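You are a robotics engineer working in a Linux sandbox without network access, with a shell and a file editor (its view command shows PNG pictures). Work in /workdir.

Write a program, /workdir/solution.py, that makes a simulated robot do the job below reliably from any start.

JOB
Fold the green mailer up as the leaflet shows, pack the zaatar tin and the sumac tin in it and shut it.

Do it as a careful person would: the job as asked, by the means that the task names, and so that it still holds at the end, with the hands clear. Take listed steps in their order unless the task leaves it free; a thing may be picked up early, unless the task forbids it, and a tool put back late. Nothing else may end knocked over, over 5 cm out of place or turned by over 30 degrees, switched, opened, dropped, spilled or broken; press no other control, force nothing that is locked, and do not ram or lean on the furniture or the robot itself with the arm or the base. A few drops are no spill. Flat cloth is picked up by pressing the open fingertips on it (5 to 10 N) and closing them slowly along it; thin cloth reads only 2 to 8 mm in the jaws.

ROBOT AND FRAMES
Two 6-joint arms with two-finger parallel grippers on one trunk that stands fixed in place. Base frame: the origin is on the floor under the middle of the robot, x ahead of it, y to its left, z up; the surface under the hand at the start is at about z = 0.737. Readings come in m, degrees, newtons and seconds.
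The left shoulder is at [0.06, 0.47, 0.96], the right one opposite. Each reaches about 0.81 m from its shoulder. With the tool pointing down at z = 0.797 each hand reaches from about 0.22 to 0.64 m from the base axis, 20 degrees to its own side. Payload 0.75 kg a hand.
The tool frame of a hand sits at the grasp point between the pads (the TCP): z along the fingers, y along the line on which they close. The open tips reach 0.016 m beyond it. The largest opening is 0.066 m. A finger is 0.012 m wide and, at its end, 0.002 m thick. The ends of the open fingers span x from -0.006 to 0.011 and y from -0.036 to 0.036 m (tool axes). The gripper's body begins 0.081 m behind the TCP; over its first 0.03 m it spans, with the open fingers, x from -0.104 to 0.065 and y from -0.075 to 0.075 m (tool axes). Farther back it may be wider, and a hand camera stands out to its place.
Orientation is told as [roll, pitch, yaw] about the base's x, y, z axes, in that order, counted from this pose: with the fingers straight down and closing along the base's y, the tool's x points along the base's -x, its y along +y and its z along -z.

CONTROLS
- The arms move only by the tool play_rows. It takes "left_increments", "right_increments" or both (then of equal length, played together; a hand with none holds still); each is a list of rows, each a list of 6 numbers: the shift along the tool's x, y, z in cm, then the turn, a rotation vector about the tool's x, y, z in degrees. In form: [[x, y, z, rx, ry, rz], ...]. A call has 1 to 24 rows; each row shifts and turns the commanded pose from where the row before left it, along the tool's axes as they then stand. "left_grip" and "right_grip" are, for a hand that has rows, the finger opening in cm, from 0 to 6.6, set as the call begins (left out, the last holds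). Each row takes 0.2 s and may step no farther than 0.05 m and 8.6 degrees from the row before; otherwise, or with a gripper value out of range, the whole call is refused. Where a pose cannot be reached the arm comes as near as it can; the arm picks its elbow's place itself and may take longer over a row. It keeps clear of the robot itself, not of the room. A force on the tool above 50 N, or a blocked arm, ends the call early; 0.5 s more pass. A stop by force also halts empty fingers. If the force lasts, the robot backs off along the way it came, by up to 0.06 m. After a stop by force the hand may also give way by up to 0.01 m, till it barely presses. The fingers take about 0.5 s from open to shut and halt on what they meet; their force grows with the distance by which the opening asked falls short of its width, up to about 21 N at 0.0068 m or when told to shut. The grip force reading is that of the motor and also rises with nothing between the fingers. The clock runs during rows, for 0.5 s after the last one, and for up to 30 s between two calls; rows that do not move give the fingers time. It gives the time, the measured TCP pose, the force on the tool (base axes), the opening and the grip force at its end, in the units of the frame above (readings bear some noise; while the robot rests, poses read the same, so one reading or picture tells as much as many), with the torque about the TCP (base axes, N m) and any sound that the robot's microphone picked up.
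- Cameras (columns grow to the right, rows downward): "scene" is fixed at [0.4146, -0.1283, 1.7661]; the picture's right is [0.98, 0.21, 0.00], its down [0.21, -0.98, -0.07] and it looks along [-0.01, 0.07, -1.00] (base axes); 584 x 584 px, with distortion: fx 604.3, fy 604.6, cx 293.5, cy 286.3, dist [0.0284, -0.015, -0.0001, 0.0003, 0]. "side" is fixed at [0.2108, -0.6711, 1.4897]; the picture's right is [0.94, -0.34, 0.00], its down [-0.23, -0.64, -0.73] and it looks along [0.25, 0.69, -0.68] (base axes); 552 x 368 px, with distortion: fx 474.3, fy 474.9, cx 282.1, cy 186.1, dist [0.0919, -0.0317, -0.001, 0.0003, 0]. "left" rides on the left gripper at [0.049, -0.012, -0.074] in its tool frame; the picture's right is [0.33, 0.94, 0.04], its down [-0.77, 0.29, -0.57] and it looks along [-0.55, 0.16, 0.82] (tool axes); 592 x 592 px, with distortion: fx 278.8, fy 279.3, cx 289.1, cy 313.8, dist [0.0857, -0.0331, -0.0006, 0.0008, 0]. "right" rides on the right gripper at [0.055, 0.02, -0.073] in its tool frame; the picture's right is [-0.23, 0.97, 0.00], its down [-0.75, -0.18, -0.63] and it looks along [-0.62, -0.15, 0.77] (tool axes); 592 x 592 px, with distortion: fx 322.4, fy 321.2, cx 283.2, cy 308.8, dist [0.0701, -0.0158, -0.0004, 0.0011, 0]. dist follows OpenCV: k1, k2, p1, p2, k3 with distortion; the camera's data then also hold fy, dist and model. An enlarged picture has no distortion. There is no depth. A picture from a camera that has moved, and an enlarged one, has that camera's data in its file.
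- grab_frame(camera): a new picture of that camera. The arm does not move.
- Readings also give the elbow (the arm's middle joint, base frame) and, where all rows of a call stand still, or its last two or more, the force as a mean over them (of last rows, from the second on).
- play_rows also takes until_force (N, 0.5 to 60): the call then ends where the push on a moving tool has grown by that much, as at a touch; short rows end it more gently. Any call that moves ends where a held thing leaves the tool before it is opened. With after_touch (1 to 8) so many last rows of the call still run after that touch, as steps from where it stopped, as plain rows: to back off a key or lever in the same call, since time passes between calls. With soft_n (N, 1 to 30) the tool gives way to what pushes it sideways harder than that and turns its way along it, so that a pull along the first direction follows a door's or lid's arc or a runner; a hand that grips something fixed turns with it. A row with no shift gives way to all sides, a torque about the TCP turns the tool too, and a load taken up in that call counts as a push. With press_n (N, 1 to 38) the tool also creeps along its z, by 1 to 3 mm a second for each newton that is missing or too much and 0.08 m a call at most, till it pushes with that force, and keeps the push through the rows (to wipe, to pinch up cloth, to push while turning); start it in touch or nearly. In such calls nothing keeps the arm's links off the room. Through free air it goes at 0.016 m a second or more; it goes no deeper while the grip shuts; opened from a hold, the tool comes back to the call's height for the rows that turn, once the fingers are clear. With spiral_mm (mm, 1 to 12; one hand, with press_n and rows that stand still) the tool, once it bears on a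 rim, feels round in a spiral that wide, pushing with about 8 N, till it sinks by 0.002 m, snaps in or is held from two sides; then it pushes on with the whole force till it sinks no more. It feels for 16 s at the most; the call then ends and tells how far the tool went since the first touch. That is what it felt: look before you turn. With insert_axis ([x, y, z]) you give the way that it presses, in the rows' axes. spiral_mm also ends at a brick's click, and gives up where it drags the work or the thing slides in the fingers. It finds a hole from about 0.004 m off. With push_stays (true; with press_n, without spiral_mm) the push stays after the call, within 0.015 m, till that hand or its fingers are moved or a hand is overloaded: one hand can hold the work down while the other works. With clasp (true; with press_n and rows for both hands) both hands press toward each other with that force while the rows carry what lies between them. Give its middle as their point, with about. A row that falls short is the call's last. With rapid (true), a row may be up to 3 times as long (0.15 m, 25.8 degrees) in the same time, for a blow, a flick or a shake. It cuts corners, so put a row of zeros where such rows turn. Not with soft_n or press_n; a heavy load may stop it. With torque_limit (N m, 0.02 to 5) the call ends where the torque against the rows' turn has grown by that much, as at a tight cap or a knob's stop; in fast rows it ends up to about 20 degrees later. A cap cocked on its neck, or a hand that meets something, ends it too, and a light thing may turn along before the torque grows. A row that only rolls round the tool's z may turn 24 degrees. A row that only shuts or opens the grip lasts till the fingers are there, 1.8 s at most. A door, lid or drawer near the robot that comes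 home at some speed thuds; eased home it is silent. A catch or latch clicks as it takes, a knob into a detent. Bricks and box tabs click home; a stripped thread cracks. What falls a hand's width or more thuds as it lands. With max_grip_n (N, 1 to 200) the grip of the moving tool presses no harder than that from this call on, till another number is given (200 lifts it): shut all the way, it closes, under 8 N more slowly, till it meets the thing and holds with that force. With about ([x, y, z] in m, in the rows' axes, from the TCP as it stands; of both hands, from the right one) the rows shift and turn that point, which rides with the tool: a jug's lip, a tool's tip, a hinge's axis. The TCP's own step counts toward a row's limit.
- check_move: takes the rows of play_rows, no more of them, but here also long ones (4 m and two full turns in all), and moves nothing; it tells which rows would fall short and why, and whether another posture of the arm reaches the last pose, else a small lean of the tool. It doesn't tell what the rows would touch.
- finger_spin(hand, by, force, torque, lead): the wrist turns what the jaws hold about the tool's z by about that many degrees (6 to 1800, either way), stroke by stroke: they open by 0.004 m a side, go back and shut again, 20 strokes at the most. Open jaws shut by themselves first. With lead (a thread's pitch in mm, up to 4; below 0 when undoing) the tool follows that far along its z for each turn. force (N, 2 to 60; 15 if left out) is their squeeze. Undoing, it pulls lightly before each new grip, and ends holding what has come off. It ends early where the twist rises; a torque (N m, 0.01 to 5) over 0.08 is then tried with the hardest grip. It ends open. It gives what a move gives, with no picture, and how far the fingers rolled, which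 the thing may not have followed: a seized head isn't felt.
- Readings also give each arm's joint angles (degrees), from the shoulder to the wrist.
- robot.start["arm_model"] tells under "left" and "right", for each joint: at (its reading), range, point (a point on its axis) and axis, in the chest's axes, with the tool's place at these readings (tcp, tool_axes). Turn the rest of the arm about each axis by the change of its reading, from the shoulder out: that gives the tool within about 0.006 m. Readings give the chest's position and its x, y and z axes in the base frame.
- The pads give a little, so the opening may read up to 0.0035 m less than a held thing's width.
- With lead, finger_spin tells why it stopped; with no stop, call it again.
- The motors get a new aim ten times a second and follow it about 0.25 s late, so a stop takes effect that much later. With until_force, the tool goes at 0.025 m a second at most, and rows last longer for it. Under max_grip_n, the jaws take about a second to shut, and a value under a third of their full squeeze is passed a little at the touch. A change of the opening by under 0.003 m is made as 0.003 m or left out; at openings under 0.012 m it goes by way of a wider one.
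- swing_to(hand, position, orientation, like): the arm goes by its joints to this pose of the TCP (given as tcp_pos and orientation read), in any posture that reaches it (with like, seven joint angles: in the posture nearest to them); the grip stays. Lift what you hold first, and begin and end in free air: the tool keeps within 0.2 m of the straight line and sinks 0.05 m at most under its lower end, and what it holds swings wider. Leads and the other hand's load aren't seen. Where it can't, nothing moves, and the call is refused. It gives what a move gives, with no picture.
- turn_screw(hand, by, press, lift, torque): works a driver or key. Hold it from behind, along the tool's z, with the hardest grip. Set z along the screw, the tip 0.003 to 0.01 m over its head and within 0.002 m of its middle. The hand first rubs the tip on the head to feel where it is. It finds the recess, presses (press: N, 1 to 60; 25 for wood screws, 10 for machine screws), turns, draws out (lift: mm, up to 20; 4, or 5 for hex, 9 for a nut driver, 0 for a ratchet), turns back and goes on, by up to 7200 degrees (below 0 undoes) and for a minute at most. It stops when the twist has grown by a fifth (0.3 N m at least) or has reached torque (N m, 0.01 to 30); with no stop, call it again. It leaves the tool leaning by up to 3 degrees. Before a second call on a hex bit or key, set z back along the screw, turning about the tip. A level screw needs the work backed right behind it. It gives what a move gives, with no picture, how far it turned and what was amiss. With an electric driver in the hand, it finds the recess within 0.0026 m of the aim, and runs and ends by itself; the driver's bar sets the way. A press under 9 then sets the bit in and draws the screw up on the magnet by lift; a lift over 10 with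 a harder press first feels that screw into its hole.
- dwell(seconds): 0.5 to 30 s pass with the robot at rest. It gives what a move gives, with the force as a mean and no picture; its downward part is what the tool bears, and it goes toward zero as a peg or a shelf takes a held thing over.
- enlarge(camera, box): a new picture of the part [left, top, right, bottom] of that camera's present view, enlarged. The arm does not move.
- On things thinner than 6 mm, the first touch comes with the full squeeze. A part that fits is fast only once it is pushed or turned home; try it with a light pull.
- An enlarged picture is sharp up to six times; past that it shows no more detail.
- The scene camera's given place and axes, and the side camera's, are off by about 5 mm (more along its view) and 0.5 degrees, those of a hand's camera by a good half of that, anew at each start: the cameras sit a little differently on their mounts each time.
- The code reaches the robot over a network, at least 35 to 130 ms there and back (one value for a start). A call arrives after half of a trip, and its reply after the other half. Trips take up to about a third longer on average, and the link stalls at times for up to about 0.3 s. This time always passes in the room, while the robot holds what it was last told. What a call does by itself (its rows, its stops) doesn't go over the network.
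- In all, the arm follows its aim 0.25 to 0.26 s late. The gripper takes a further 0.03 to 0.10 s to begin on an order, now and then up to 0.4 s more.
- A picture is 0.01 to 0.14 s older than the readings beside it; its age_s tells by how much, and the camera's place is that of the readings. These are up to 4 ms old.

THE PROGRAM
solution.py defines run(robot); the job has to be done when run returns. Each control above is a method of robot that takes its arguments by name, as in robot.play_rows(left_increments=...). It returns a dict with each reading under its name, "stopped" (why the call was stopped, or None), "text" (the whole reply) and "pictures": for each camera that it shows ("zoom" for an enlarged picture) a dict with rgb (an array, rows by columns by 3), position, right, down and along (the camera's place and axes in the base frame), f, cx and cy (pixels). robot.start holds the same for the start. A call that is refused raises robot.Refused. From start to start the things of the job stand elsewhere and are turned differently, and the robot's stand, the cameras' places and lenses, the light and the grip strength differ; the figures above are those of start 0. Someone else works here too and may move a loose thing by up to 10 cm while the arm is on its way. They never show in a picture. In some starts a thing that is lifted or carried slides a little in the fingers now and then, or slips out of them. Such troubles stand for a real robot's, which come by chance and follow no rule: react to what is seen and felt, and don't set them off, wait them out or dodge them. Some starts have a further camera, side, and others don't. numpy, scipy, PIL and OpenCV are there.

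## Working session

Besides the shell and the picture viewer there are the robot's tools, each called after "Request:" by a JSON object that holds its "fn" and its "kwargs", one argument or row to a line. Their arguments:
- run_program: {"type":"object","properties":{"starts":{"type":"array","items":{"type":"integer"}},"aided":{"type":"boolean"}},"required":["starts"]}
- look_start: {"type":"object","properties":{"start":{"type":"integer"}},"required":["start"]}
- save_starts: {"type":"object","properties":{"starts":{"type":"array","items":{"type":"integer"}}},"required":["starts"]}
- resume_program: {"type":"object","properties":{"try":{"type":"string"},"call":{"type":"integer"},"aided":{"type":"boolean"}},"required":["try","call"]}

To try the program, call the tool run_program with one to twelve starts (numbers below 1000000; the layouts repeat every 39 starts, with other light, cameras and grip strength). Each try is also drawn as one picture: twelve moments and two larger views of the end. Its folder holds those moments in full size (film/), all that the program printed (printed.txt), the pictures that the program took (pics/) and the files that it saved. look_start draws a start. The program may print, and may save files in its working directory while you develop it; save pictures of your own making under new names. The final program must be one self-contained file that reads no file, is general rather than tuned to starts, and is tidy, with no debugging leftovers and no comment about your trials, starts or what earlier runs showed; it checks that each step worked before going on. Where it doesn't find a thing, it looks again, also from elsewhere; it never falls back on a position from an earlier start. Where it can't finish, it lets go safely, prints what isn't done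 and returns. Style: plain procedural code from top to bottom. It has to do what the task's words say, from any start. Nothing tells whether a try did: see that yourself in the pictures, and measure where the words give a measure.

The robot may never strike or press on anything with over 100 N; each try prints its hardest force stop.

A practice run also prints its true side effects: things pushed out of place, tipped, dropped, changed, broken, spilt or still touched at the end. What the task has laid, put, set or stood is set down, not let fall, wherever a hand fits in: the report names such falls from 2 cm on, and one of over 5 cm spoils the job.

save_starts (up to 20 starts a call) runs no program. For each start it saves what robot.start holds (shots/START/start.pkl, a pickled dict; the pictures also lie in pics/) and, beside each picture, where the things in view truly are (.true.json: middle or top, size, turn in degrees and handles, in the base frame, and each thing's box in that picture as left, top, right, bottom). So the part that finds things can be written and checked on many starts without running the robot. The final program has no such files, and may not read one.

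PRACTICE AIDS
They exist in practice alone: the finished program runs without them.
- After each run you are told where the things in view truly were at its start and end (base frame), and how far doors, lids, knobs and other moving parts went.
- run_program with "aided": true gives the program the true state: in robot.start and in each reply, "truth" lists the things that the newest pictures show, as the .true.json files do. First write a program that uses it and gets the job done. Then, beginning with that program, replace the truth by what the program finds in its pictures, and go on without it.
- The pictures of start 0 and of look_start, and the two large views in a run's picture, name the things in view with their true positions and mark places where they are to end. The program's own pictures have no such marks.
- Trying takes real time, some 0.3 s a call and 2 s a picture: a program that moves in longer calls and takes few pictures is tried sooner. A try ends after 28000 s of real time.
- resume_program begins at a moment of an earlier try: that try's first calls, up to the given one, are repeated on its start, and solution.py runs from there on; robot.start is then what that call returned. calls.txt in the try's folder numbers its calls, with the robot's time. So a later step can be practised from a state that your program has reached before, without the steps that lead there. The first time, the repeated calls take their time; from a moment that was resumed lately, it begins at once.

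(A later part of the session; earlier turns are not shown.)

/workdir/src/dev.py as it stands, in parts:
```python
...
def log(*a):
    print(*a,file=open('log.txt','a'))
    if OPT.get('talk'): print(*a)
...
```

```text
start 5: the program ran to its end; ended at 968 s after 854 calls; force stops 0; side effects: tin board was pushed out of place; tin zaatar is still touched; picture: runs/076_start5/film.png
truly, at the start (base frame, m): green mailer middle [0.318, -0.14, 0.739], turned -99.0 degrees; zaatar tin middle [0.408, 0.142, 0.762], turned -111.0 degrees; green mailer inside top [0.322, -0.14, 0.741], turned -99.0 degrees; sumac tin middle [0.508, 0.14, 0.762], turned -85.0 degrees; green mailer right back ear middle [0.384, -0.267, 0.739], turned to 0.0 degrees (shut 90.0, open 0.0); green mailer right outer wall middle [0.299, -0.259, 0.739], turned to -0.0 degrees (shut 90.0, open 0.0); green mailer back wall middle [0.404, -0.153, 0.739], turned to -0.0 degrees (shut 90.0, open 0.0); green mailer right wall top middle [0.295, -0.29, 0.739], turned to 0.0 degrees (shut 90.0, open 0.0); green mailer right lid wing middle [0.473, -0.267, 0.739], turned to 0.0 degrees (shut 90.0, open 0.0); green mailer right inner wall middle [0.29, -0.319, 0.739], turned to 0.0 degrees (shut 90.0, open 0.0); green mailer lid middle [0.488, -0.166, 0.739], turned to -0.0 degrees (shut 90.0, open 0.0); green mailer right front ear middle [0.216, -0.241, 0.739], turned to -0.0 degrees (shut 90.0, open 0.0); green mailer left inner wall middle [0.347, 0.04, 0.739], turned to 0.0 degrees (shut 90.0, open 0.0); green mailer front wall middle [0.233, -0.126, 0.739], turned to -0.0 degrees (shut 90.0, open 0.0); green mailer left wall top middle [0.342, 0.011, 0.739], turned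 to 0.0 degrees (shut 90.0, open 0.0); narrow beech board middle [0.474, 0.146, 0.743], turned -106.0 degrees
truly, at the end (base frame, m): green mailer middle [0.379, 0.015, 0.739], turned -92.0 degrees; zaatar tin middle [0.46, 0.23, 0.762], turned -170.0 degrees; green mailer inside top [0.383, 0.015, 0.741], turned -92.0 degrees; sumac tin middle [0.478, 0.288, 0.762], turned -84.0 degrees; narrow beech board middle [0.437, 0.291, 0.743], turned -107.0 degrees; green mailer right lid wing middle [0.436, -0.088, 0.853], turned to -0.4 degrees (shut 90.0, open 0.0); green mailer right wall top middle [0.377, -0.075, 0.795], turned to 86.3 degrees (shut 90.0, open 0.0); green mailer left lid wing middle [0.441, 0.116, 0.853], turned to -0.2 degrees (shut 90.0, open 0.0); green mailer left back ear middle [0.415, 0.105, 0.766], turned to 89.5 degrees (shut 90.0, open 0.0); green mailer left outer wall middle [0.382, 0.109, 0.767], turned to 89.6 degrees (shut 90.0, open 0.0); green mailer left wall top middle [0.382, 0.106, 0.795], turned to 80.6 degrees (shut 90.0, open 0.0); green mailer left inner wall middle [0.381, 0.102, 0.768], turned to 98.5 degrees (shut 90.0, open 0.0); green mailer right outer wall middle [0.377, -0.078, 0.767], turned to 89.5 degrees (shut 90.0, open 0.0); green mailer right inner wall middle [0.377, -0.071, 0.768], turned to 92.9 degrees (shut 90.0, open 0.0); green mailer right front ear middle [0.343, -0.074, 0.766], turned to 89.5 degrees (shut 90.0, open 0.0); green mailer left front ear middle [0.348, 0.106, 0.766], turned to 89.5 degrees (shut 90.0, open 0.0)
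truly, parts that move: green mailer right back ear turns from 90 (shut) to 0 (open) degrees: 0 at the start, -1.3 to 168.7 on the way, 89.5 at the end; green mailer right outer wall turns from 90 (shut) to 0 (open) degrees: -0 at the start, -0 to 92.4 on the way, 89.5 at the end; green mailer back wall turns from 90 (shut) to 0 (open) degrees: -0 at the start, -0 to 91.4 on the way, 89.7 at the end; green mailer right wall top turns from 90 (shut) to 0 (open) degrees: 0 at the start, -0.1 to 92.1 on the way, 86.3 at the end; green mailer right lid wing turns from 90 (shut) to 0 (open) degrees: 0 at the start, -0.4 to 7.6 on the way, -0.4 at the end; green mailer right inner wall turns from 90 (shut) to 0 (open) degrees: 0 at the start, 0 to 110.3 on the way, 92.9 at the end; green mailer lid turns from 90 (shut) to 0 (open) degrees: -0 at the start, -2 to 14.1 on the way, 0.4 at the end; green mailer right front ear turns from 90 (shut) to 0 (open) degrees: -0 at the start, -0 to 172 on the way, 89.5 at the end
FAIL t 913.7 the fingers missed the zaatar tin pack:1488 pack_tin:1248 take_tin:1230
FAIL t 941.3 the fingers missed the zaatar tin pack:1488 pack_tin:1248 take_tin:1230
FAIL t 968.2 the fingers missed the zaatar tin pack:1488 pack_tin:1248 take_tin:1230

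start 13: the program ran to its end; ended at 579 s after 530 calls; force stops 1, the hardest at 78 N; side effects: tin board was pushed out of place; picture: runs/076_start13/film.png
truly, at the start (base frame, m): green mailer middle [0.345, -0.273, 0.742], turned -85.0 degrees; zaatar tin middle [0.43, 0.032, 0.765], turned -124.0 degrees; green mailer inside top [0.349, -0.273, 0.743], turned -85.0 degrees; sumac tin middle [0.327, 0.077, 0.765], turned -110.0 degrees; green mailer right back ear middle [0.44, -0.382, 0.742], turned to 0.0 degrees (shut 90.0, open 0.0); green mailer right outer wall middle [0.355, -0.394, 0.742], turned to -0.0 degrees (shut 90.0, open 0.0); green mailer right wall top middle [0.357, -0.425, 0.742], turned to 0.0 degrees (shut 90.0, open 0.0); green mailer right inner wall middle [0.36, -0.455, 0.742], turned to 0.0 degrees (shut 90.0, open 0.0); green mailer back wall middle [0.432, -0.267, 0.742], turned to -0.0 degrees (shut 90.0, open 0.0); green mailer right lid wing middle [0.526, -0.361, 0.742], turned to 0.0 degrees (shut 90.0, open 0.0); green mailer right front ear middle [0.27, -0.396, 0.742], turned to -0.0 degrees (shut 90.0, open 0.0); green mailer lid middle [0.516, -0.26, 0.742], turned to -0.0 degrees (shut 90.0, open 0.0); green mailer front wall middle [0.259, -0.28, 0.742], turned to 0.0 degrees (shut 90.0, open 0.0); narrow beech board middle [0.383, 0.055, 0.745], turned -85.0 degrees; green mailer left inner wall middle [0.331, -0.092, 0.742], turned to 0.0 degrees (shut 90.0, open 0.0); green mailer left wall top middle [0.333, -0.122, 0.742], turned to 0.0 degrees (shut 90.0, open 0.0)
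truly, at the end (base frame, m): green mailer middle [0.412, -0.007, 0.763], turned -89.0 degrees; zaatar tin middle [0.428, 0.284, 0.765], turned -109.0 degrees; green mailer inside top [0.417, -0.007, 0.763], turned -89.0 degrees; sumac tin middle [0.316, 0.301, 0.765], turned -95.0 degrees; green mailer left front ear middle [0.371, 0.086, 0.816], turned to 83.4 degrees (shut 90.0, open 0.0); green mailer right inner wall middle [0.416, -0.189, 0.764], turned to 0.1 degrees (shut 90.0, open 0.0); green mailer right front ear middle [0.364, -0.119, 0.813], turned to 33.2 degrees (shut 90.0, open 0.0); green mailer right wall top middle [0.415, -0.158, 0.763], turned to -0.1 degrees (shut 90.0, open 0.0); green mailer left inner wall middle [0.409, 0.176, 0.763], turned to 0.1 degrees (shut 90.0, open 0.0); green mailer right outer wall middle [0.415, -0.128, 0.763], turned to 0.7 degrees (shut 90.0, open 0.0); green mailer left wall top middle [0.41, 0.145, 0.763], turned to -0.1 degrees (shut 90.0, open 0.0); green mailer left outer wall middle [0.41, 0.114, 0.763], turned to 0.2 degrees (shut 90.0, open 0.0); green mailer right back ear middle [0.495, -0.121, 0.748], turned to -1.4 degrees (shut 90.0, open 0.0); green mailer right lid wing middle [0.579, -0.106, 0.773], turned to 1.3 degrees (shut 90.0, open 0.0); narrow beech board middle [0.376, 0.295, 0.745], turned -71.0 degrees; green mailer front wall middle [0.348, -0.008, 0.809], turned to 50.4 degrees (shut 90.0, open 0.0)
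truly, parts that move: green mailer right back ear turns from 90 (shut) to 0 (open) degrees: 0 at the start, -1.6 to 0 on the way, -1.4 at the end; green mailer right outer wall turns from 90 (shut) to 0 (open) degrees: -0 at the start, -0 to 0.9 on the way, 0.7 at the end; green mailer right wall top turns from 90 (shut) to 0 (open) degrees: 0 at the start, -0.1 to 0 on the way, -0.1 at the end; green mailer right inner wall turns from 90 (shut) to 0 (open) degrees: 0 at the start, 0 to 0.7 on the way, 0.1 at the end; green mailer back wall turns from 90 (shut) to 0 (open) degrees: -0 at the start, -0 to 82.1 on the way, 36.1 at the end; green mailer right lid wing turns from 90 (shut) to 0 (open) degrees: 0 at the start, 0 to 6.8 on the way, 1.3 at the end; green mailer right front ear turns from 90 (shut) to 0 (open) degrees: -0 at the start, -0 to 62.2 on the way, 33.2 at the end; green mailer lid turns from 90 (shut) to 0 (open) degrees: -0 at the start, -0.4 to 13.7 on the way, -0 at the end
FAIL t 499.1 the back ear does not stay folded fold_ears:1443
FAIL t 535.9 stopped in row 3 (right hand): the force on the tool passed its limit at 78 N (the readings are from after the fold_ears:1441 sweep_ear:1082
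Stopped: the mailer does not look as it should. Not done: folding the right ears, raising the right side wall

start 19: the program ran to its end; ended at 1159 s after 1063 calls; force stops 0; side effects: tin board was pushed out of place; picture: runs/076_start19/film.png
truly, at the start (base frame, m): green mailer middle [0.377, -0.246, 0.743], turned -88.0 degrees; zaatar tin middle [0.357, 0.044, 0.766], turned 69.0 degrees; green mailer inside top [0.381, -0.246, 0.745], turned -88.0 degrees; sumac tin middle [0.46, 0.023, 0.766], turned 129.0 degrees; green mailer right outer wall middle [0.381, -0.367, 0.743], turned to -0.0 degrees (shut 90.0, open 0.0); green mailer right wall top middle [0.382, -0.398, 0.743], turned to 0.0 degrees (shut 90.0, open 0.0); green mailer right inner wall middle [0.384, -0.428, 0.743], turned to 0.0 degrees (shut 90.0, open 0.0); green mailer right back ear middle [0.466, -0.359, 0.743], turned to 0.0 degrees (shut 90.0, open 0.0); green mailer right front ear middle [0.296, -0.365, 0.743], turned to -0.0 degrees (shut 90.0, open 0.0); green mailer back wall middle [0.464, -0.243, 0.743], turned to -0.0 degrees (shut 90.0, open 0.0); green mailer right lid wing middle [0.554, -0.342, 0.743], turned to 0.0 degrees (shut 90.0, open 0.0); green mailer left inner wall middle [0.37, -0.064, 0.743], turned to 0.0 degrees (shut 90.0, open 0.0); green mailer front wall middle [0.291, -0.249, 0.743], turned to 0.0 degrees (shut 90.0, open 0.0); green mailer left wall top middle [0.372, -0.094, 0.743], turned to 0.0 degrees (shut 90.0, open 0.0); green mailer left front ear middle [0.288, -0.133, 0.743], turned to -0.0 degrees (shut 90.0, open 0.0); narrow beech board middle [0.433, 0.036, 0.747], turned -88.0 degrees
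truly, at the end (base frame, m): green mailer middle [0.374, -0.087, 0.743], turned -86.0 degrees; green mailer left wall top middle [0.368, 0.003, 0.799], turned to 87.3 degrees (shut 90.0, open 0.0); green mailer left back ear middle [0.4, 0.005, 0.769], turned to 89.5 degrees (shut 90.0, open 0.0); green mailer left lid wing middle [0.368, -0.005, 0.776], turned to 88.8 degrees (shut 90.0, open 0.0); green mailer left outer wall middle [0.368, 0.006, 0.771], turned to 89.5 degrees (shut 90.0, open 0.0); green mailer left inner wall middle [0.368, -0.001, 0.772], turned to 91.9 degrees (shut 90.0, open 0.0); green mailer lid middle [0.374, -0.087, 0.796], turned to 91.2 degrees (shut 90.0, open 0.0); green mailer back wall middle [0.432, -0.083, 0.771], turned to 91.0 degrees (shut 90.0, open 0.0); green mailer right wall top middle [0.38, -0.177, 0.798], turned to 94.0 degrees (shut 90.0, open 0.0); green mailer tuck flap middle [0.318, -0.091, 0.77], turned to 88.3 degrees (shut 90.0, open 0.0); green mailer front wall middle [0.314, -0.091, 0.771], turned to 89.3 degrees (shut 90.0, open 0.0); green mailer right front ear middle [0.346, -0.179, 0.77], turned to 89.5 degrees (shut 90.0, open 0.0); green mailer right outer wall middle [0.38, -0.18, 0.771], turned to 89.5 degrees (shut 90.0, open 0.0); green mailer right lid wing middle [0.379, -0.169, 0.776], turned to 88.8 degrees (shut 90.0, open 0.0); green mailer right inner wall middle [0.379, -0.173, 0.771], turned to 85.2 degrees (shut 90.0, open 0.0); green mailer right back ear middle [0.412, -0.175, 0.769], turned to 89.5 degrees (shut 90.0, open 0.0)
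truly, parts that move: green mailer right outer wall turns from 90 (shut) to 0 (open) degrees: -0 at the start, -0 to 91.8 on the way, 89.5 at the end; green mailer right wall top turns from 90 (shut) to 0 (open) degrees: 0 at the start, -0.2 to 98.8 on the way, 94 at the end; green mailer right inner wall turns from 90 (shut) to 0 (open) degrees: 0 at the start, 0 to 105.7 on the way, 85.2 at the end; green mailer right back ear turns from 90 (shut) to 0 (open) degrees: 0 at the start, -1.3 to 168.2 on the way, 89.5 at the end; green mailer right front ear turns from 90 (shut) to 0 (open) degrees: -0 at the start, -0 to 172 on the way, 89.5 at the end; green mailer back wall turns from 90 (shut) to 0 (open) degrees: -0 at the start, -0.1 to 91.4 on the way, 91 at the end; green mailer right lid wing turns from 90 (shut) to 0 (open) degrees: 0 at the start, 0 to 98.7 on the way, 88.8 at the end; green mailer left inner wall turns from 90 (shut) to 0 (open) degrees: 0 at the start, 0 to 109.9 on the way, 91.9 at the end
FAIL t 1119.7 the board is not to be seen put_board_back:1521 find_board:819
FAIL t 1141.1 the board is not to be seen put_board_back:1521 find_board:819
FAIL t 1157.6 the board is not to be seen put_board_back:1521 find_board:819

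start 22: the program ran to its end; ended at 623 s after 578 calls; force stops 0; side effects: tin board was pushed out of place; picture: runs/076_start22/film.png
truly, at the start (base frame, m): green mailer middle [0.337, -0.294, 0.742], turned -96.0 degrees; zaatar tin middle [0.349, -0.023, 0.765], turned 43.0 degrees; green mailer inside top [0.341, -0.294, 0.744], turned -96.0 degrees; sumac tin middle [0.458, -0.005, 0.765], turned -46.0 degrees; green mailer left inner wall middle [0.354, -0.112, 0.742], turned to 0.0 degrees (shut 90.0, open 0.0); narrow beech board middle [0.416, 0.007, 0.746], turned -79.0 degrees; green mailer left wall top middle [0.351, -0.143, 0.742], turned to 0.0 degrees (shut 90.0, open 0.0); green mailer left front ear middle [0.263, -0.17, 0.742], turned to -0.0 degrees (shut 90.0, open 0.0); green mailer left outer wall middle [0.348, -0.173, 0.742], turned to -0.0 degrees (shut 90.0, open 0.0); green mailer right back ear middle [0.41, -0.417, 0.742], turned to 0.0 degrees (shut 90.0, open 0.0); green mailer right wall top middle [0.322, -0.445, 0.742], turned to 0.0 degrees (shut 90.0, open 0.0); green mailer right outer wall middle [0.325, -0.414, 0.742], turned to -0.0 degrees (shut 90.0, open 0.0); green mailer right inner wall middle [0.319, -0.475, 0.742], turned to 0.0 degrees (shut 90.0, open 0.0); green mailer left back ear middle [0.433, -0.187, 0.742], turned to 0.0 degrees (shut 90.0, open 0.0); green mailer right lid wing middle [0.499, -0.412, 0.742], turned to 0.0 degrees (shut 90.0, open 0.0); green mailer right front ear middle [0.241, -0.401, 0.742], turned to -0.0 degrees (shut 90.0, open 0.0)
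truly, at the end (base frame, m): green mailer middle [0.409, -0.02, 0.764], turned -86.0 degrees; zaatar tin middle [0.351, 0.246, 0.765], turned 61.0 degrees; green mailer inside top [0.414, -0.019, 0.764], turned -86.0 degrees; sumac tin middle [0.449, 0.296, 0.765], turned -29.0 degrees; green mailer right front ear middle [0.367, -0.135, 0.814], turned to 32.5 degrees (shut 90.0, open 0.0); green mailer right wall top middle [0.42, -0.171, 0.764], turned to -0.1 degrees (shut 90.0, open 0.0); green mailer right outer wall middle [0.418, -0.14, 0.764], turned to 0.1 degrees (shut 90.0, open 0.0); green mailer right inner wall middle [0.422, -0.201, 0.764], turned to 0.0 degrees (shut 90.0, open 0.0); green mailer front wall middle [0.346, -0.024, 0.811], turned to 51.1 degrees (shut 90.0, open 0.0); green mailer right back ear middle [0.499, -0.13, 0.743], turned to -0.4 degrees (shut 90.0, open 0.0); green mailer left front ear middle [0.365, 0.069, 0.818], turned to 86.3 degrees (shut 90.0, open 0.0); green mailer back wall middle [0.492, -0.014, 0.743], turned to 21.2 degrees (shut 90.0, open 0.0); green mailer left inner wall middle [0.397, 0.162, 0.764], turned to 0.2 degrees (shut 90.0, open 0.0); green mailer left wall top middle [0.399, 0.132, 0.764], turned to -0.3 degrees (shut 90.0, open 0.0); green mailer right lid wing middle [0.585, -0.11, 0.743], turned to 1.3 degrees (shut 90.0, open 0.0); green mailer left outer wall middle [0.401, 0.101, 0.764], turned to 0.1 degrees (shut 90.0, open 0.0)
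truly, parts that move: green mailer left inner wall turns from 90 (shut) to 0 (open) degrees: 0 at the start, 0 to 0.5 on the way, 0.2 at the end; green mailer left wall top turns from 90 (shut) to 0 (open) degrees: 0 at the start, -0.3 to 0 on the way, -0.3 at the end; green mailer left front ear turns from 90 (shut) to 0 (open) degrees: -0 at the start, -0 to 172 on the way, 86.3 at the end; green mailer left outer wall turns from 90 (shut) to 0 (open) degrees: -0 at the start, -0.5 to 0.4 on the way, 0.1 at the end; green mailer right back ear turns from 90 (shut) to 0 (open) degrees: 0 at the start, -1.6 to 0.1 on the way, -0.4 at the end; green mailer right wall top turns from 90 (shut) to 0 (open) degrees: 0 at the start, -0.1 to 0.2 on the way, -0.1 at the end; green mailer right outer wall turns from 90 (shut) to 0 (open) degrees: -0 at the start, -0 to 0.1 on the way, 0.1 at the end; green mailer right inner wall turns from 90 (shut) to 0 (open) degrees: 0 at the start, 0 to 0.1 on the way, 0 at the end
FAIL t 407.6 the fingers missed the card raise_front_wall:1420 pinch:1052
FAIL t 587.5 the back ear does not stay folded fold_ears:1443
Stopped: the mailer does not look as it should. Not done: folding the right ears, raising the right side wall

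start 27: the program ran to its end; ended at 989 s after 838 calls; force stops 0; side effects: parcel front is still touched; parcel left roll is still touched; picture: runs/076_start27/film.png
truly, at the start (base frame, m): green mailer middle [0.327, -0.068, 0.741], turned -85.0 degrees; zaatar tin middle [0.282, 0.284, 0.764], turned -113.0 degrees; green mailer inside top [0.331, -0.067, 0.742], turned -85.0 degrees; sumac tin middle [0.355, 0.295, 0.764], turned 153.0 degrees; green mailer front wall middle [0.241, -0.075, 0.741], turned to 0.0 degrees (shut 90.0, open 0.0); narrow beech board middle [0.328, 0.286, 0.744], turned 80.0 degrees; green mailer left outer wall middle [0.317, 0.053, 0.741], turned to -0.0 degrees (shut 90.0, open 0.0); green mailer left front ear middle [0.233, 0.041, 0.741], turned to -0.0 degrees (shut 90.0, open 0.0); green mailer back wall middle [0.414, -0.061, 0.741], turned to -0.0 degrees (shut 90.0, open 0.0); green mailer left wall top middle [0.315, 0.084, 0.741], turned to 0.0 degrees (shut 90.0, open 0.0); green mailer right front ear middle [0.252, -0.19, 0.741], turned to -0.0 degrees (shut 90.0, open 0.0); green mailer right outer wall middle [0.337, -0.188, 0.741], turned to -0.0 degrees (shut 90.0, open 0.0); green mailer left back ear middle [0.403, 0.055, 0.741], turned to 0.0 degrees (shut 90.0, open 0.0); green mailer left inner wall middle [0.312, 0.114, 0.741], turned to 0.0 degrees (shut 90.0, open 0.0); green mailer right wall top middle [0.34, -0.219, 0.741], turned to 0.0 degrees (shut 90.0, open 0.0); green mailer right back ear middle [0.422, -0.176, 0.741], turned to 0.0 degrees (shut 90.0, open 0.0)
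truly, at the end (base frame, m): green mailer middle [0.4, -0.037, 0.741], turned -88.0 degrees; zaatar tin middle [0.282, 0.284, 0.764], turned -113.0 degrees; green mailer inside top [0.404, -0.037, 0.742], turned -88.0 degrees; sumac tin middle [0.355, 0.295, 0.764], turned 153.0 degrees; green mailer left wall top middle [0.396, 0.052, 0.796], turned to 86.4 degrees (shut 90.0, open 0.0); green mailer left inner wall middle [0.397, 0.025, 0.783], turned to 32.6 degrees (shut 90.0, open 0.0); green mailer left front ear middle [0.363, 0.051, 0.768], turned to 90.6 degrees (shut 90.0, open 0.0); green mailer left outer wall middle [0.396, 0.056, 0.768], turned to 90.5 degrees (shut 90.0, open 0.0); green mailer front wall middle [0.34, -0.039, 0.768], turned to 88.3 degrees (shut 90.0, open 0.0); green mailer right wall top middle [0.403, -0.127, 0.796], turned to 81.9 degrees (shut 90.0, open 0.0); green mailer right inner wall middle [0.403, -0.123, 0.77], turned to 97.3 degrees (shut 90.0, open 0.0); green mailer left back ear middle [0.43, 0.054, 0.767], turned to 90.0 degrees (shut 90.0, open 0.0); green mailer right outer wall middle [0.403, -0.131, 0.768], turned to 89.5 degrees (shut 90.0, open 0.0); green mailer left lid wing middle [0.457, 0.067, 0.855], turned to -0.0 degrees (shut 90.0, open 0.0); green mailer right back ear middle [0.436, -0.126, 0.767], turned to 89.5 degrees (shut 90.0, open 0.0); green mailer lid middle [0.461, -0.035, 0.853], turned to -0.3 degrees (shut 90.0, open 0.0)
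truly, parts that move: green mailer front wall turns from 90 (shut) to 0 (open) degrees: 0 at the start, 0 to 91.1 on the way, 88.3 at the end; green mailer left outer wall turns from 90 (shut) to 0 (open) degrees: -0 at the start, -1.1 to 90.5 on the way, 90.5 at the end; green mailer left front ear turns from 90 (shut) to 0 (open) degrees: -0 at the start, -0 to 172 on the way, 90.6 at the end; green mailer back wall turns from 90 (shut) to 0 (open) degrees: -0 at the start, -0 to 89.9 on the way, 89.2 at the end; green mailer left wall top turns from 90 (shut) to 0 (open) degrees: 0 at the start, -1.9 to 91.5 on the way, 86.4 at the end; green mailer right front ear turns from 90 (shut) to 0 (open) degrees: -0 at the start, -0 to 172 on the way, 89.5 at the end; green mailer right outer wall turns from 90 (shut) to 0 (open) degrees: -0 at the start, -0 to 91.5 on the way, 89.5 at the end; green mailer left back ear turns from 90 (shut) to 0 (open) degrees: 0 at the start, -1.6 to 166.8 on the way, 90 at the end
FAIL t 733.7 the card does not come off the table lift_side_wall:1450 lift_panel:1376
FAIL t 836.9 the card does not come off the table lift_side_wall:1450 lift_panel:1376
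FAIL t 989.0 the inner wall does not go down lock_side_wall:1468 roll_in:1148
```

```bash
cd /workdir; sec(){ awk "/saved s$2 /,/saved s$3 /" runs/$1/log.txt | cut -c1-170; }; for s in 33 13 22 17 0; do echo == $s; grep ^cal runs/076_start$s/log.txt | cut -c1-16; sec 076_start$s 3 4; done; for s in 2 5 19 27; do echo == $s;  sec 076_start$s 3 4 | tail -3 | head -2; done
```

```text
== 33
cal 0.35 20 110 
saved s3 t 257.1
slid Le[4,2,1]F[-10,5,11] Re[3,-3,0]F[-8,-2,10] box[80,0,-2,2,0] back=35 lid=1 wingR=1
L4 back=35/32 tuck=-8? wingR=5/1 [-5, 0, -2] 1111
L5 wingR=5/1 75
over Re[0,0,2]F[2,0,4] box[-1,1,-2,0,0] back=33 lid=9 outerL=-1 wingR=5
L6 back=67 tuck=-5/0 wingR=5/2 73
saved s4 t 306.9
== 13
cal 0.24 20 150 
saved s3 t 251.8
slid Le[4,4,0]F[-10,5,12] Re[5,-4,0]F[-10,-4,10] box[91,2,-1,-2,0] back=35 lid=1 wingR=1
L4 1913
L5 284
over Re[-1,2,2]F[2,2,5] box[0,0,0,0,0] back=32 lid=10 outerL=-2 innerL=1 bearL=-1 wingR=4
L6 back=66 255
saved s4 t 298.8
== 22
cal 0.34 20 145 
saved s3 t 264.6
slid Le[13,9,1]F[-7,6,11] Re[10,-7,0]F[-6,-4,9] box[91,6,-1,1,0] back=34 lid=1 wingR=1
L5 wingR=-2/1 [4, 2, -2] 1344
L6 45
over Re[-1,0,0]F[2,0,5] box[-7,0,0,-3,0] back=31 lid=8 wingR=5
L7 back=66 wingR=-2/2 [-6, 2, -2] 53
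saved s4 t 310.9
== 17
cal 0.43 20 135 
saved s3 t 217.9
slid Le[11,8,0]F[-8,4,9] Re[8,-7,0]F[-8,-4,9] box[98,7,-3,1,0] back=34 lid=1 wingR=1
L5 back=33? wingL=-4/0 [-7, -3, -2] 411
L6 wingL=0 872
over Re[0,0,2]F[2,0,5] box[-24,6,-3,-6,0] back=32 lid=7 wingR=4
L7 back=60 [-24, 1, -7] 215
saved s4 t 267.3
== 0
cal 0.37 20 108 
saved s3 t 216.4
slid Le[9,9,-1]F[-9,5,9] Re[7,-6,0]F[-7,-3,8] box[89,7,1,-2,0] back=34 lid=1 wingR=1
L6 fearR=4/0 [-1, 5, -3] 1048
L7 fearR=3/0 224
over Re[0,-1,2]F[3,1,4] box[-1,1,1,0,0] back=31 lid=9 wingR=5
L8 back=67 [-3, 1, 0] 168
saved s4 t 263.4
== 2
over Re[0,0,0]F[2,2,4] box[-3,-2,-1,0,0] back=31 lid=9 tuck=1 bearL=-1 wingR=5
L7 back=66 tuck=5/1 bearR=2/-1 40
== 5
over Re[0,0,1]F[2,2,4] box[-3,3,1,0,0] back=32 lid=10 bearL=-1 wingR=5
L6 back=67 tuck=-9/-0 wingR=-9/2 121
== 19
over Re[2,0,1]F[3,1,4] box[-1,-1,1,0,0] back=31 lid=10 outerL=-1 bearL=-2 wingR=4
L7 back=68 81
== 27
over Re[0,-1,-1]F[2,0,5] box[-2,4,1,1,0] back=33 lid=10 outerL=-1 bearL=-1 wingR=6
L6 back=67 tuck=-4/-0 238
```

```bash
cd /workdir && cat > sec.sh <<'EOF'
# sec.sh RUN FROM TO starts...
r=$1;a=$2;b=$3;shift 3
for s in "$@"; do echo == $s; awk "/saved s$a /{p=1;next} /saved s$b /{p=0} p" runs/${r}_start$s/log.txt | grep -v '^SOUND' | sed 's/stops so far.*//' | cut -c1-${W:-150} | head -${N:-99}; done
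EOF
N=17 sh sec.sh 076 4 9 33 13; N=30 sh sec.sh 076 4 9 22; N=14 sh sec.sh 076 4 5 17 0
```

```text
== 33
L7 wingR=5/2 66
('in', 5, -2, -3) box[0,0,-2,0,0] back=66 lid=1 outerL=0 bearL=-1 bearR=-1 wingR=2
top Re[-1,2,2]F[-3,-9,4]  fearR=45
L8 fearR=21 wingR=4/1 63
over Re[2,1,2]F[1,-1,-5]  fearR=61
L9 front=21 fearR=35 61
over Re[3,2,3]F[-9,-2,2] box[1,1,-2,0,0] front=89 fearR=34
saved s5 t 397.7
L10 wingL=-3/0 546
swept Le[0,-2,0]F[-4,4,3] box[4,-2,-2,-2,0] back=21
L11 front=97/89 back=19 fearL=3/0 bearL=-12/-1 [5, -2, -2] 1362
STOP Le[15,-9,4]F[3,-3,-2] Re[3,-1,1]F[0,-1,1] box[3,-3,-2,-1,0] back=10 bearR=-0 
FAIL t 428.1 stopped in row 4 (left hand): the force on the tool passed its limit at 50 N (the readings are from after the  fold_ears:1441 sweep_ear:1
L12 front=67/50 back=8/23 lid=-5? tuck=-1? outerL=-22/0 topL=2 innerL=17/0 fearL=10/0 bearL=-39/-1 wingL=-12/0 outerR=3 topR=4/-0 bearR=3/-0 ERR[  0.2
L13 front=70/50 back=31/23 lid=-38? tuck=3? outerL=-18/0 innerL=16/0 fearL=10/0 bearL=-37/-1 outerR=-7/0 topR=3 innerR=10/0 fearR=41/34 bearR=25/-0 wi
L14 front=88/80 back=35/24 lid=-25? outerL=-6/0 topL=4/-0 innerL=19/0 fearL=19/0 bearL=-32/-1 outerR=-6/1 innerR=10/0 fearR=41/34 bearR=17/0 wingR=-10
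swept Le[0,-5,12]F[-3,4,2] box[6,-7,6,-1,8] front=81 back=8 bearL=-0 outerR=1 
== 13
L7 246
('in', 5, -2, -1) box[1,0,-1,0,0] back=66 lid=1 outerL=0 innerL=0 bearR=-1 wingR=2
top Re[0,1,2]F[-3,-12,4]  fearR=46
L8 fearR=21 309
over Re[0,1,2]F[0,0,-4] box[1,1,-1,0,0] fearR=62
L9 front=20 innerR=3/0 fearR=35 bearR=2/-1 270
over Re[3,-1,0]F[-8,-5,-2] box[3,1,-1,1,0] front=87 fearR=33
saved s5 t 383.4
L10 innerR=3/0 1413
swept Le[2,2,3]F[1,2,-4] box[1,1,-1,0,0] back=70 bearL=73
L11 back=63 bearL=36 wingL=-3/0 innerR=3/0 1457
swept Le[-2,1,1]F[-7,8,2]  back=52 bearL=164
L12 back=53 bearL=85 wingL=-3/0 innerR=3/0 ERR[-0.2  2.6 -0.2]t0 1872
swept Le[7,5,4]F[8,-6,-4] box[0,2,-1,0,0] fearL=172 bearL=85
L13 back=52 fearL=90 wingL=-3/0 innerR=3/0 ERR[ 0.2  2.5 -0.2]t0 1913
saved s6 t 442.4
L14 innerR=3/0 wingR=7/1 283
== 22
L8 wingR=-2/1 [-3, 3, -1] 40
('in', 5, -2, -2) box[-2,-2,-1,-1,0] back=64 lid=1 wingR=1
top Re[-7,8,1]F[-3,-8,0] box[-2,-1,-1,-1,0] fearR=3
L9 fearR=5 wingR=-3/1 40
('in', 5, -1, -3) box[-1,-2,-1,-1,0]
top Re[-2,3,1]F[-3,-11,4] box[-1,-1,-1,-1,0] fearR=48
L10 fearR=23 wingR=-3/1 40
over Re[1,2,2]F[-1,-2,-4] box[-2,-2,-1,-1,0] fearR=63
L11 front=20 fearR=35 bearR=3/-1 wingR=-4/1 37
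over Re[15,-6,4]F[-5,-6,0] box[10,6,-1,7,0] front=19 fearR=33
FAIL t 407.6 the fingers missed the card raise_front_wall:1420 pinch:1052
L12 front=17 back=61? lid=31/1 tuck=-1? outerL=-1 topL=-0 innerL=2 fearL=5/0 bearL=5/-0 wingL=-21/-0 wingR=-13/1 [8, 8, 8] 702
L13 front=19? back=66? lid=1? tuck=-15? fearL=5/0 bearL=0 wingL=-11/-0 outerR=-3/0 topR=1 innerR=2 fearR=36 bearR=-1 wingR=-23/1 101
L14 fearL=5/0 wingL=-9/-0 wingR=-23/1 46
over Re[3,0,2]F[-10,-7,2] box[3,1,-1,1,0] front=81 back=63
saved s5 t 471.1
L15 front=86 back=68/63 lid=13? wingL=-10/-0 wingR=-17? [2, 3, 1] 1766
swept Le[3,1,1]F[-3,5,4] box[-1,-5,-1,-1,0] front=88 back=67 bearL=71
L16 back=66/61 outerL=-4/0 bearL=34 wingL=-11/-0 outerR=-3/0 wingR=-12? 1864
swept Le[-3,-3,2]F[-6,7,2] box[-1,-6,-1,-3,0] back=50 bearL=158
L17 back=46/50 lid=9? bearL=82 wingR=-5? [-1, -5, -2] 1986
swept Le[9,3,3]F[8,-7,-4] box[0,-1,-1,1,0] fearL=172 bearL=82
L18 back=47 fearL=90 1694
saved s6 t 530.4
L19 wingL=-6? wingR=-3/1 69
swept Re[0,0,1]F[-1,0,-3] box[2,0,-1,0,0] front=89 back=26 fearL=91 bearR=-2
L20 back=25 tuck=-11? bearR=6/-2 [3, 2, 1] 74
swept Re[1,-1,1]F[0,0,-5] box[1,0,-1,0,0] back=19
L21 back=18 bearR=-1 58
FAIL t 587.5 the back ear does not stay folded fold_ears:1443
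== 17
L8 wingL=4/0 wingR=-2/1 [-2, 3, -1] 252
('in', 5, -6, -2) box[0,5,-3,2,0] back=59 lid=1 wingR=1
top Re[-4,6,3]F[-2,-6,2] 
L9 lid=4/1 wingL=5/0 fearR=-0 wingR=-3/1 261
('in', 5, -6, -1) box[0,4,-3,2,0]
top Re[-4,8,3]F[-3,-7,2] 
L10 lid=4/1 wingL=6/0 fearR=-4/-0 wingR=-3/1 264
('in', 5, -3, -2) box[0,6,-3,0,0]
top Re[-1,4,3]F[-2,-7,2]  fearR=16
L11 lid=5/1 wingL=8/0 fearR=18 wingR=-3/1 261
over Re[1,1,2]F[0,0,-5] box[0,5,-3,1,0] fearR=62
L12 front=14 back=55/58 lid=6/1 wingL=8/0 fearR=35 bearR=5/-0 wingR=-3/1 270
over Re[19,-6,3]F[-4,-6,2] box[6,10,-3,5,0] front=9 back=58 fearL=1 fearR=33
FAIL t 386.9 the fingers missed the card raise_front_wall:1420 pinch:1052
== 0
L9 [-3, 5, 0] 180
('in', 5, -2, 0) box[1,3,1,1,0] back=65 lid=1 bearL=-1 bearR=-1 wingR=1
top Re[-6,8,3]F[-4,-7,2] box[1,3,1,0,0] fearR=10
L10 fearR=12 133
over Re[0,2,3]F[1,1,-4] box[1,2,1,1,0] fearR=63
L11 front=19 fearR=32 bearR=2/-1 105
over Re[15,-8,5]F[-4,-6,1] box[14,9,1,9,0] front=19 back=64 fearR=31
FAIL t 342.6 the fingers missed the card raise_front_wall:1420 pinch:1052
L12 front=23/19 back=61? lid=8/0 tuck=47? outerL=-1 topL=-0 innerL=3 fearL=2 bearL=2/-1 wingL=-11/0 wingR=-5/1 [8, 10, 8] 474
L13 front=19? back=64? lid=1? tuck=-0? bearL=2/-1 wingL=-4/0 outerR=-2 topR=3 innerR=-1 fearR=33 bearR=1 wingR=-22/1 151
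L14 bearL=2/-1 wingL=-3/0 wingR=-22/1 [-1, 4, -1] 61
over Re[14,-9,6]F[-5,-6,2] box[11,9,1,8,0] back=63
FAIL t 401.3 the fingers missed the card raise_front_wall:1420 pinch:1052
L15 front=22/19 back=62? lid=29/0 tuck=-36? outerL=-1 topL=-0 innerL=-0 fearL=2 bearL=1 wingL=-10/0 topR=3/-0 wingR=-23/1 [8, 9, 7] 630
```

```bash
cd /workdir; N=44 sh sec.sh 076 9 11 2 27 | cut -c1-130; N=40 sh sec.sh 076 8 9 0;  N=8 sh sec.sh 076 12 13 5
```

```text
== 2
L27 topR=90/80 innerR=90/99 [4, 0, 1] 326
('in', 5, -14, 2) box[-2,-1,-1,0,0] fearL=91 bearL=88
top Le[-8,-17,7]F[-6,6,2] 
L28 topL=4/-0 innerL=1 topR=90/80 innerR=90/99 372
('in', 5, -14, 2) box[-2,-2,-1,0,0] front=89 outerL=0
top Le[-8,-17,5]F[-6,7,1] 
L29 topL=4/-0 innerL=0 topR=90/80 innerR=90/99 361
('in', 5, -14, 2) box[-1,-1,-1,0,0]
top Le[-8,-16,5]F[-6,7,1] 
L30 topL=5/-0 innerL=-1 wingL=-4/-0 topR=90/80 innerR=90/99 338
FAIL t 774.2 the card does not come off the table lift_side_wall:1450 lift_panel:1376
L31 lid=-1 tuck=3 outerL=-2 topL=6/-0 innerL=-2? fearL=90 bearL=87 wingL=-5/-0 topR=90/81 innerR=90/98 337
L32 lid=-2 tuck=3 topL=6/-0 topR=90/81 innerR=90/98 wingR=2 266
L33 wingL=-3/-0 topR=90/81 innerR=90/98 ERR[0.3 0.6 0.4]t1 [4, -1, 1] 328
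('in', 5, -14, 2) box[-1,-2,-1,0,0]
top Le[-10,-16,5]F[-6,8,0] 
L34 topL=4/-0 innerL=-4/0 wingL=-5/-0 topR=90/81 innerR=90/98 358
('in', 5, -14, 2) box[-2,-2,-1,0,0]
top Le[-9,-16,5]F[-5,7,0] 
L35 outerL=-3/0 topL=4/-0 innerL=1 wingL=-4/-0 topR=90/81 innerR=90/98 337
('in', 5, -14, 2)  front=88
top Le[-10,-17,6]F[-6,6,1] 
L36 topL=4/-0 innerL=-1 wingL=-4/-0 topR=90/81 innerR=90/98 340
FAIL t 880.7 the card does not come off the table lift_side_wall:1450 lift_panel:1376
L37 lid=-1 tuck=2 outerL=-2 topL=4/-0 innerL=-0? fearL=90 bearL=87 wingL=-6/-0 topR=90/81 innerR=90/98 307
L38 lid=-1 tuck=4 topR=90/81 innerR=90/98 wingR=3 278
L39 wingL=-4/-0 topR=90/81 innerR=90/98 [3, -1, 1] 288
('in', 5, -1, 2) box[-1,-2,-1,0,0]
top Le[-8,-16,6]F[-6,7,0] 
L40 outerL=-4/0 topL=4/-0 innerL=2 wingL=-4/-0 topR=90/81 innerR=90/98 301
('in', 5, -1, 2) box[-2,-2,-1,0,0]
top Le[-9,-17,5]F[-6,6,1] box[-2,-3,-1,-1,0] innerL=9
L41 topL=4/-0 innerL=5/9 wingL=-5/-0 topR=90/81 innerR=90/98 316
('in', 5, -1, 2) box[-2,-2,-1,0,0] innerL=6
top Le[1,-7,5]F[-3,9,3]  outerL=1 topL=15 innerL=53
L42 topL=3 innerL=23 wingL=-5/-0 topR=90/81 innerR=90/98 305
bent Le[0,-3,7]F[-4,6,3] box[-2,-1,-1,0,0] outerL=87 innerL=73 bearL=89
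L43 outerL=46? topL=9/4 innerL=26/36 wingL=-7/-0 topR=90/81 innerR=90/98 620
saved s10 t 1018.5
L44 topL=9/4 innerL=25/36 wingL=-6/-0 topR=90/81 innerR=90/98 305
laid Le[-1,-5,9]F[-5,6,4]  outerL=90 topL=9 innerL=50
12 Le[-15,-7,-2]F[-4,4,9]  topL=15 innerL=85
24 Le[-15,-6,-1]F[-4,3,23]  topL=31 innerL=70
34 Le[-15,-1,-5]F[-4,4,32]  outerL=82 topL=89 innerL=22
== 27
L27 tuck=6/-0 wingL=4/-0 topR=90/82 innerR=90/97 680
('in', 5, -15, 2) box[0,5,1,1,0] front=90 lid=-0 fearL=90 bearL=87
top Le[-9,-18,8]F[-5,7,1] 
L28 tuck=7/-0 topL=4/-0 innerL=-0 wingL=5/-0 topR=90/82 innerR=90/97 729
('in', 5, -16, 2) box[0,5,1,2,0]
top Le[-10,-19,8]F[-4,7,1] 
L29 tuck=8/-0 topL=4/-0 innerL=1 wingL=7/-0 topR=90/82 innerR=90/97 692
('in', 5, -16, 2) box[0,4,1,2,0]
top Le[-8,-18,8]F[-5,7,1] 
L30 tuck=10/-0 outerL=-3/0 topL=4/-0 innerL=-1 wingL=8/-0 topR=90/82 innerR=90/97 644
FAIL t 733.7 the card does not come off the table lift_side_wall:1450 lift_panel:1376
L31 lid=-5/-0 tuck=19/-0 outerL=-5/0 topL=4/-0 innerL=1? fearL=92 bearL=88 wingL=15/-0 topR=90/82 innerR=90/97 650
L32 lid=-0 tuck=2 outerL=-4/0 wingL=4/-0 topR=90/82 innerR=90/97 wingR=1 ERR[-1.9 -3.   0.6]t0 [3, 1, 0] 440
L33 tuck=5/-0 wingL=4/-0 topR=90/82 innerR=90/97 690
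('in', 5, -16, 2) box[0,4,1,1,0]
top Le[-8,-18,7]F[-4,6,2] 
L34 tuck=8/-0 topL=3/-0 innerL=-1 wingL=6/-0 topR=90/82 innerR=90/97 628
('in', 5, -16, 2) box[1,4,1,1,0]
top Le[-9,-18,7]F[-5,7,2] 
L35 tuck=10/-0 outerL=-3/0 topL=3/-0 innerL=-1 wingL=9/-0 topR=90/82 innerR=90/97 648
('in', 5, -14, 2) box[0,3,1,1,0]
top Le[-8,-18,7]F[-6,6,1] 
L36 tuck=12/-0 outerL=-3/0 topL=3/-0 innerL=-1 wingL=10/-0 topR=90/82 innerR=90/97 574
FAIL t 836.9 the card does not come off the table lift_side_wall:1450 lift_panel:1376
L37 lid=-4/-0 tuck=20/-0 outerL=-6/0 topL=4/-0 innerL=3? fearL=92 bearL=88 wingL=16/-0 topR=90/82 innerR=90/97 574
L38 lid=1 tuck=1 outerL=-7/0 wingL=5/-0 topR=90/82 innerR=90/97 wingR=-1 [4, 0, 0] 413
L39 tuck=5/-0 wingL=4/-0 topR=90/82 innerR=90/97 631
('in', 5, -2, 2) box[1,3,1,1,0] front=89
top Le[-8,-17,6]F[-4,7,1]  innerL=5
L40 tuck=8/-0 outerL=-4/0 topL=4/-1 innerL=6 wingL=7/-0 topR=90/82 innerR=90/97 554
('in', 5, -2, 2)  topL=-2 innerL=3
top Le[2,-9,6]F[-3,8,4]  topL=14 innerL=56
L41 tuck=13/-0 topL=4 innerL=27 wingL=9/-0 topR=90/82 innerR=90/97 619
bent Le[1,-5,6]F[-3,5,4]  outerL=87 innerL=74 bearL=89
L42 outerL=44? topL=9/3 innerL=29/37 wingL=7/-0 topR=90/82 innerR=90/97 930
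saved s10 t 947.0
L43 topL=10/3 innerL=29/37 wingL=8/-0 topR=90/82 innerR=90/97 591
laid Le[2,-5,9]F[-4,5,5] box[0,4,1,1,0] outerL=90 topL=8 innerL=49
12 Le[-10,-8,-2]F[-4,4,9]  topL=15 innerL=85
24 Le[-11,-8,-3]F[-1,1,19]  outerL=88 topL=58 innerL=60
34 Le[-11,-2,-5]F[2,0,29]  outerL=83 topL=91 innerL=18 fearL=89
42 Le[-11,-2,-4]F[11,-14,35] 
L44 outerL=51? topL=46/50 innerL=48/43 wingL=7/-0 topR=90/82 innerR=90/97 933
level Le[1,-4,5]F[-5,8,3]  outerL=71 topL=59 innerL=44 fearL=88 bearL=88
== 0
L29 outerL=-4/0 1378
on Le[-3,2,-3]F[-4,2,6] box[1,1,1,1,0] front=89 outerR=46 topR=10 innerR=32 fearR=90 bearR=87
drawn Le[-4,4,-2]F[4,1,10]  back=90 fearL=96 bearL=96
pressed Le[-4,3,-3]F[-2,4,21]  front=90 back=91 fearL=97
L30 front=90 back=87/91 lid=6/-0 outerL=-4/0 fearL=89/98 bearL=82/98 92
laid Re[1,0,6]F[-6,-6,5] box[2,-1,1,0,0] fearL=98 bearL=98 outerR=90 topR=17 innerR=43 bearR=90 wingR=0
12 Re[-12,6,-2]F[-4,-4,13]  topR=28 innerR=74
24 Re[-12,-1,-7]F[0,-2,26]  outerR=81 topR=85 innerR=28 bearR=89
34 Re[-12,-3,-5]F[2,1,40] 
STOP Le[-5,1,-2]F[-2,1,3] Re[-13,-4,-4]F[-1,0,0] box[-1,-2,1,-1,0] front=89 bearL=96 outerR=76 topR=72 innerR=45 fearR=88 
FAIL t 718.5 stopped in row 2 (right hand): the force on the tool passed its limit at 56 N (the readings are from after the lock_side_wall:1466 iron_t
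== 5
L36 topL=90/81 innerL=90/98 topR=90/86 [1, -4, 1] 464
tin zaatar 60 [-0.5  0.   0. ]
at Le[6,-6,19]F[-8,4,34] box[-2,4,0,-1,0]
('grip', 36.3) Le[10,-8,18]F[-7,5,22] 
FAIL t 913.7 the fingers missed the zaatar tin pack:1488 pack_tin:1248 take_tin:1230
L37 lid=-0 tuck=1 topL=90/81 innerL=90/98 wingL=0 topR=90/86 wingR=3/-0 ERR[-2.5  3.1 -1.6]t0 925
L38 lid=1 tuck=1 topL=90/81 innerL=90/98 topR=90/86 wingR=-0 [-2, 4, -1] 171
L39 topL=90/81 innerL=90/98 topR=90/86 [1, -3, 1] 987
```

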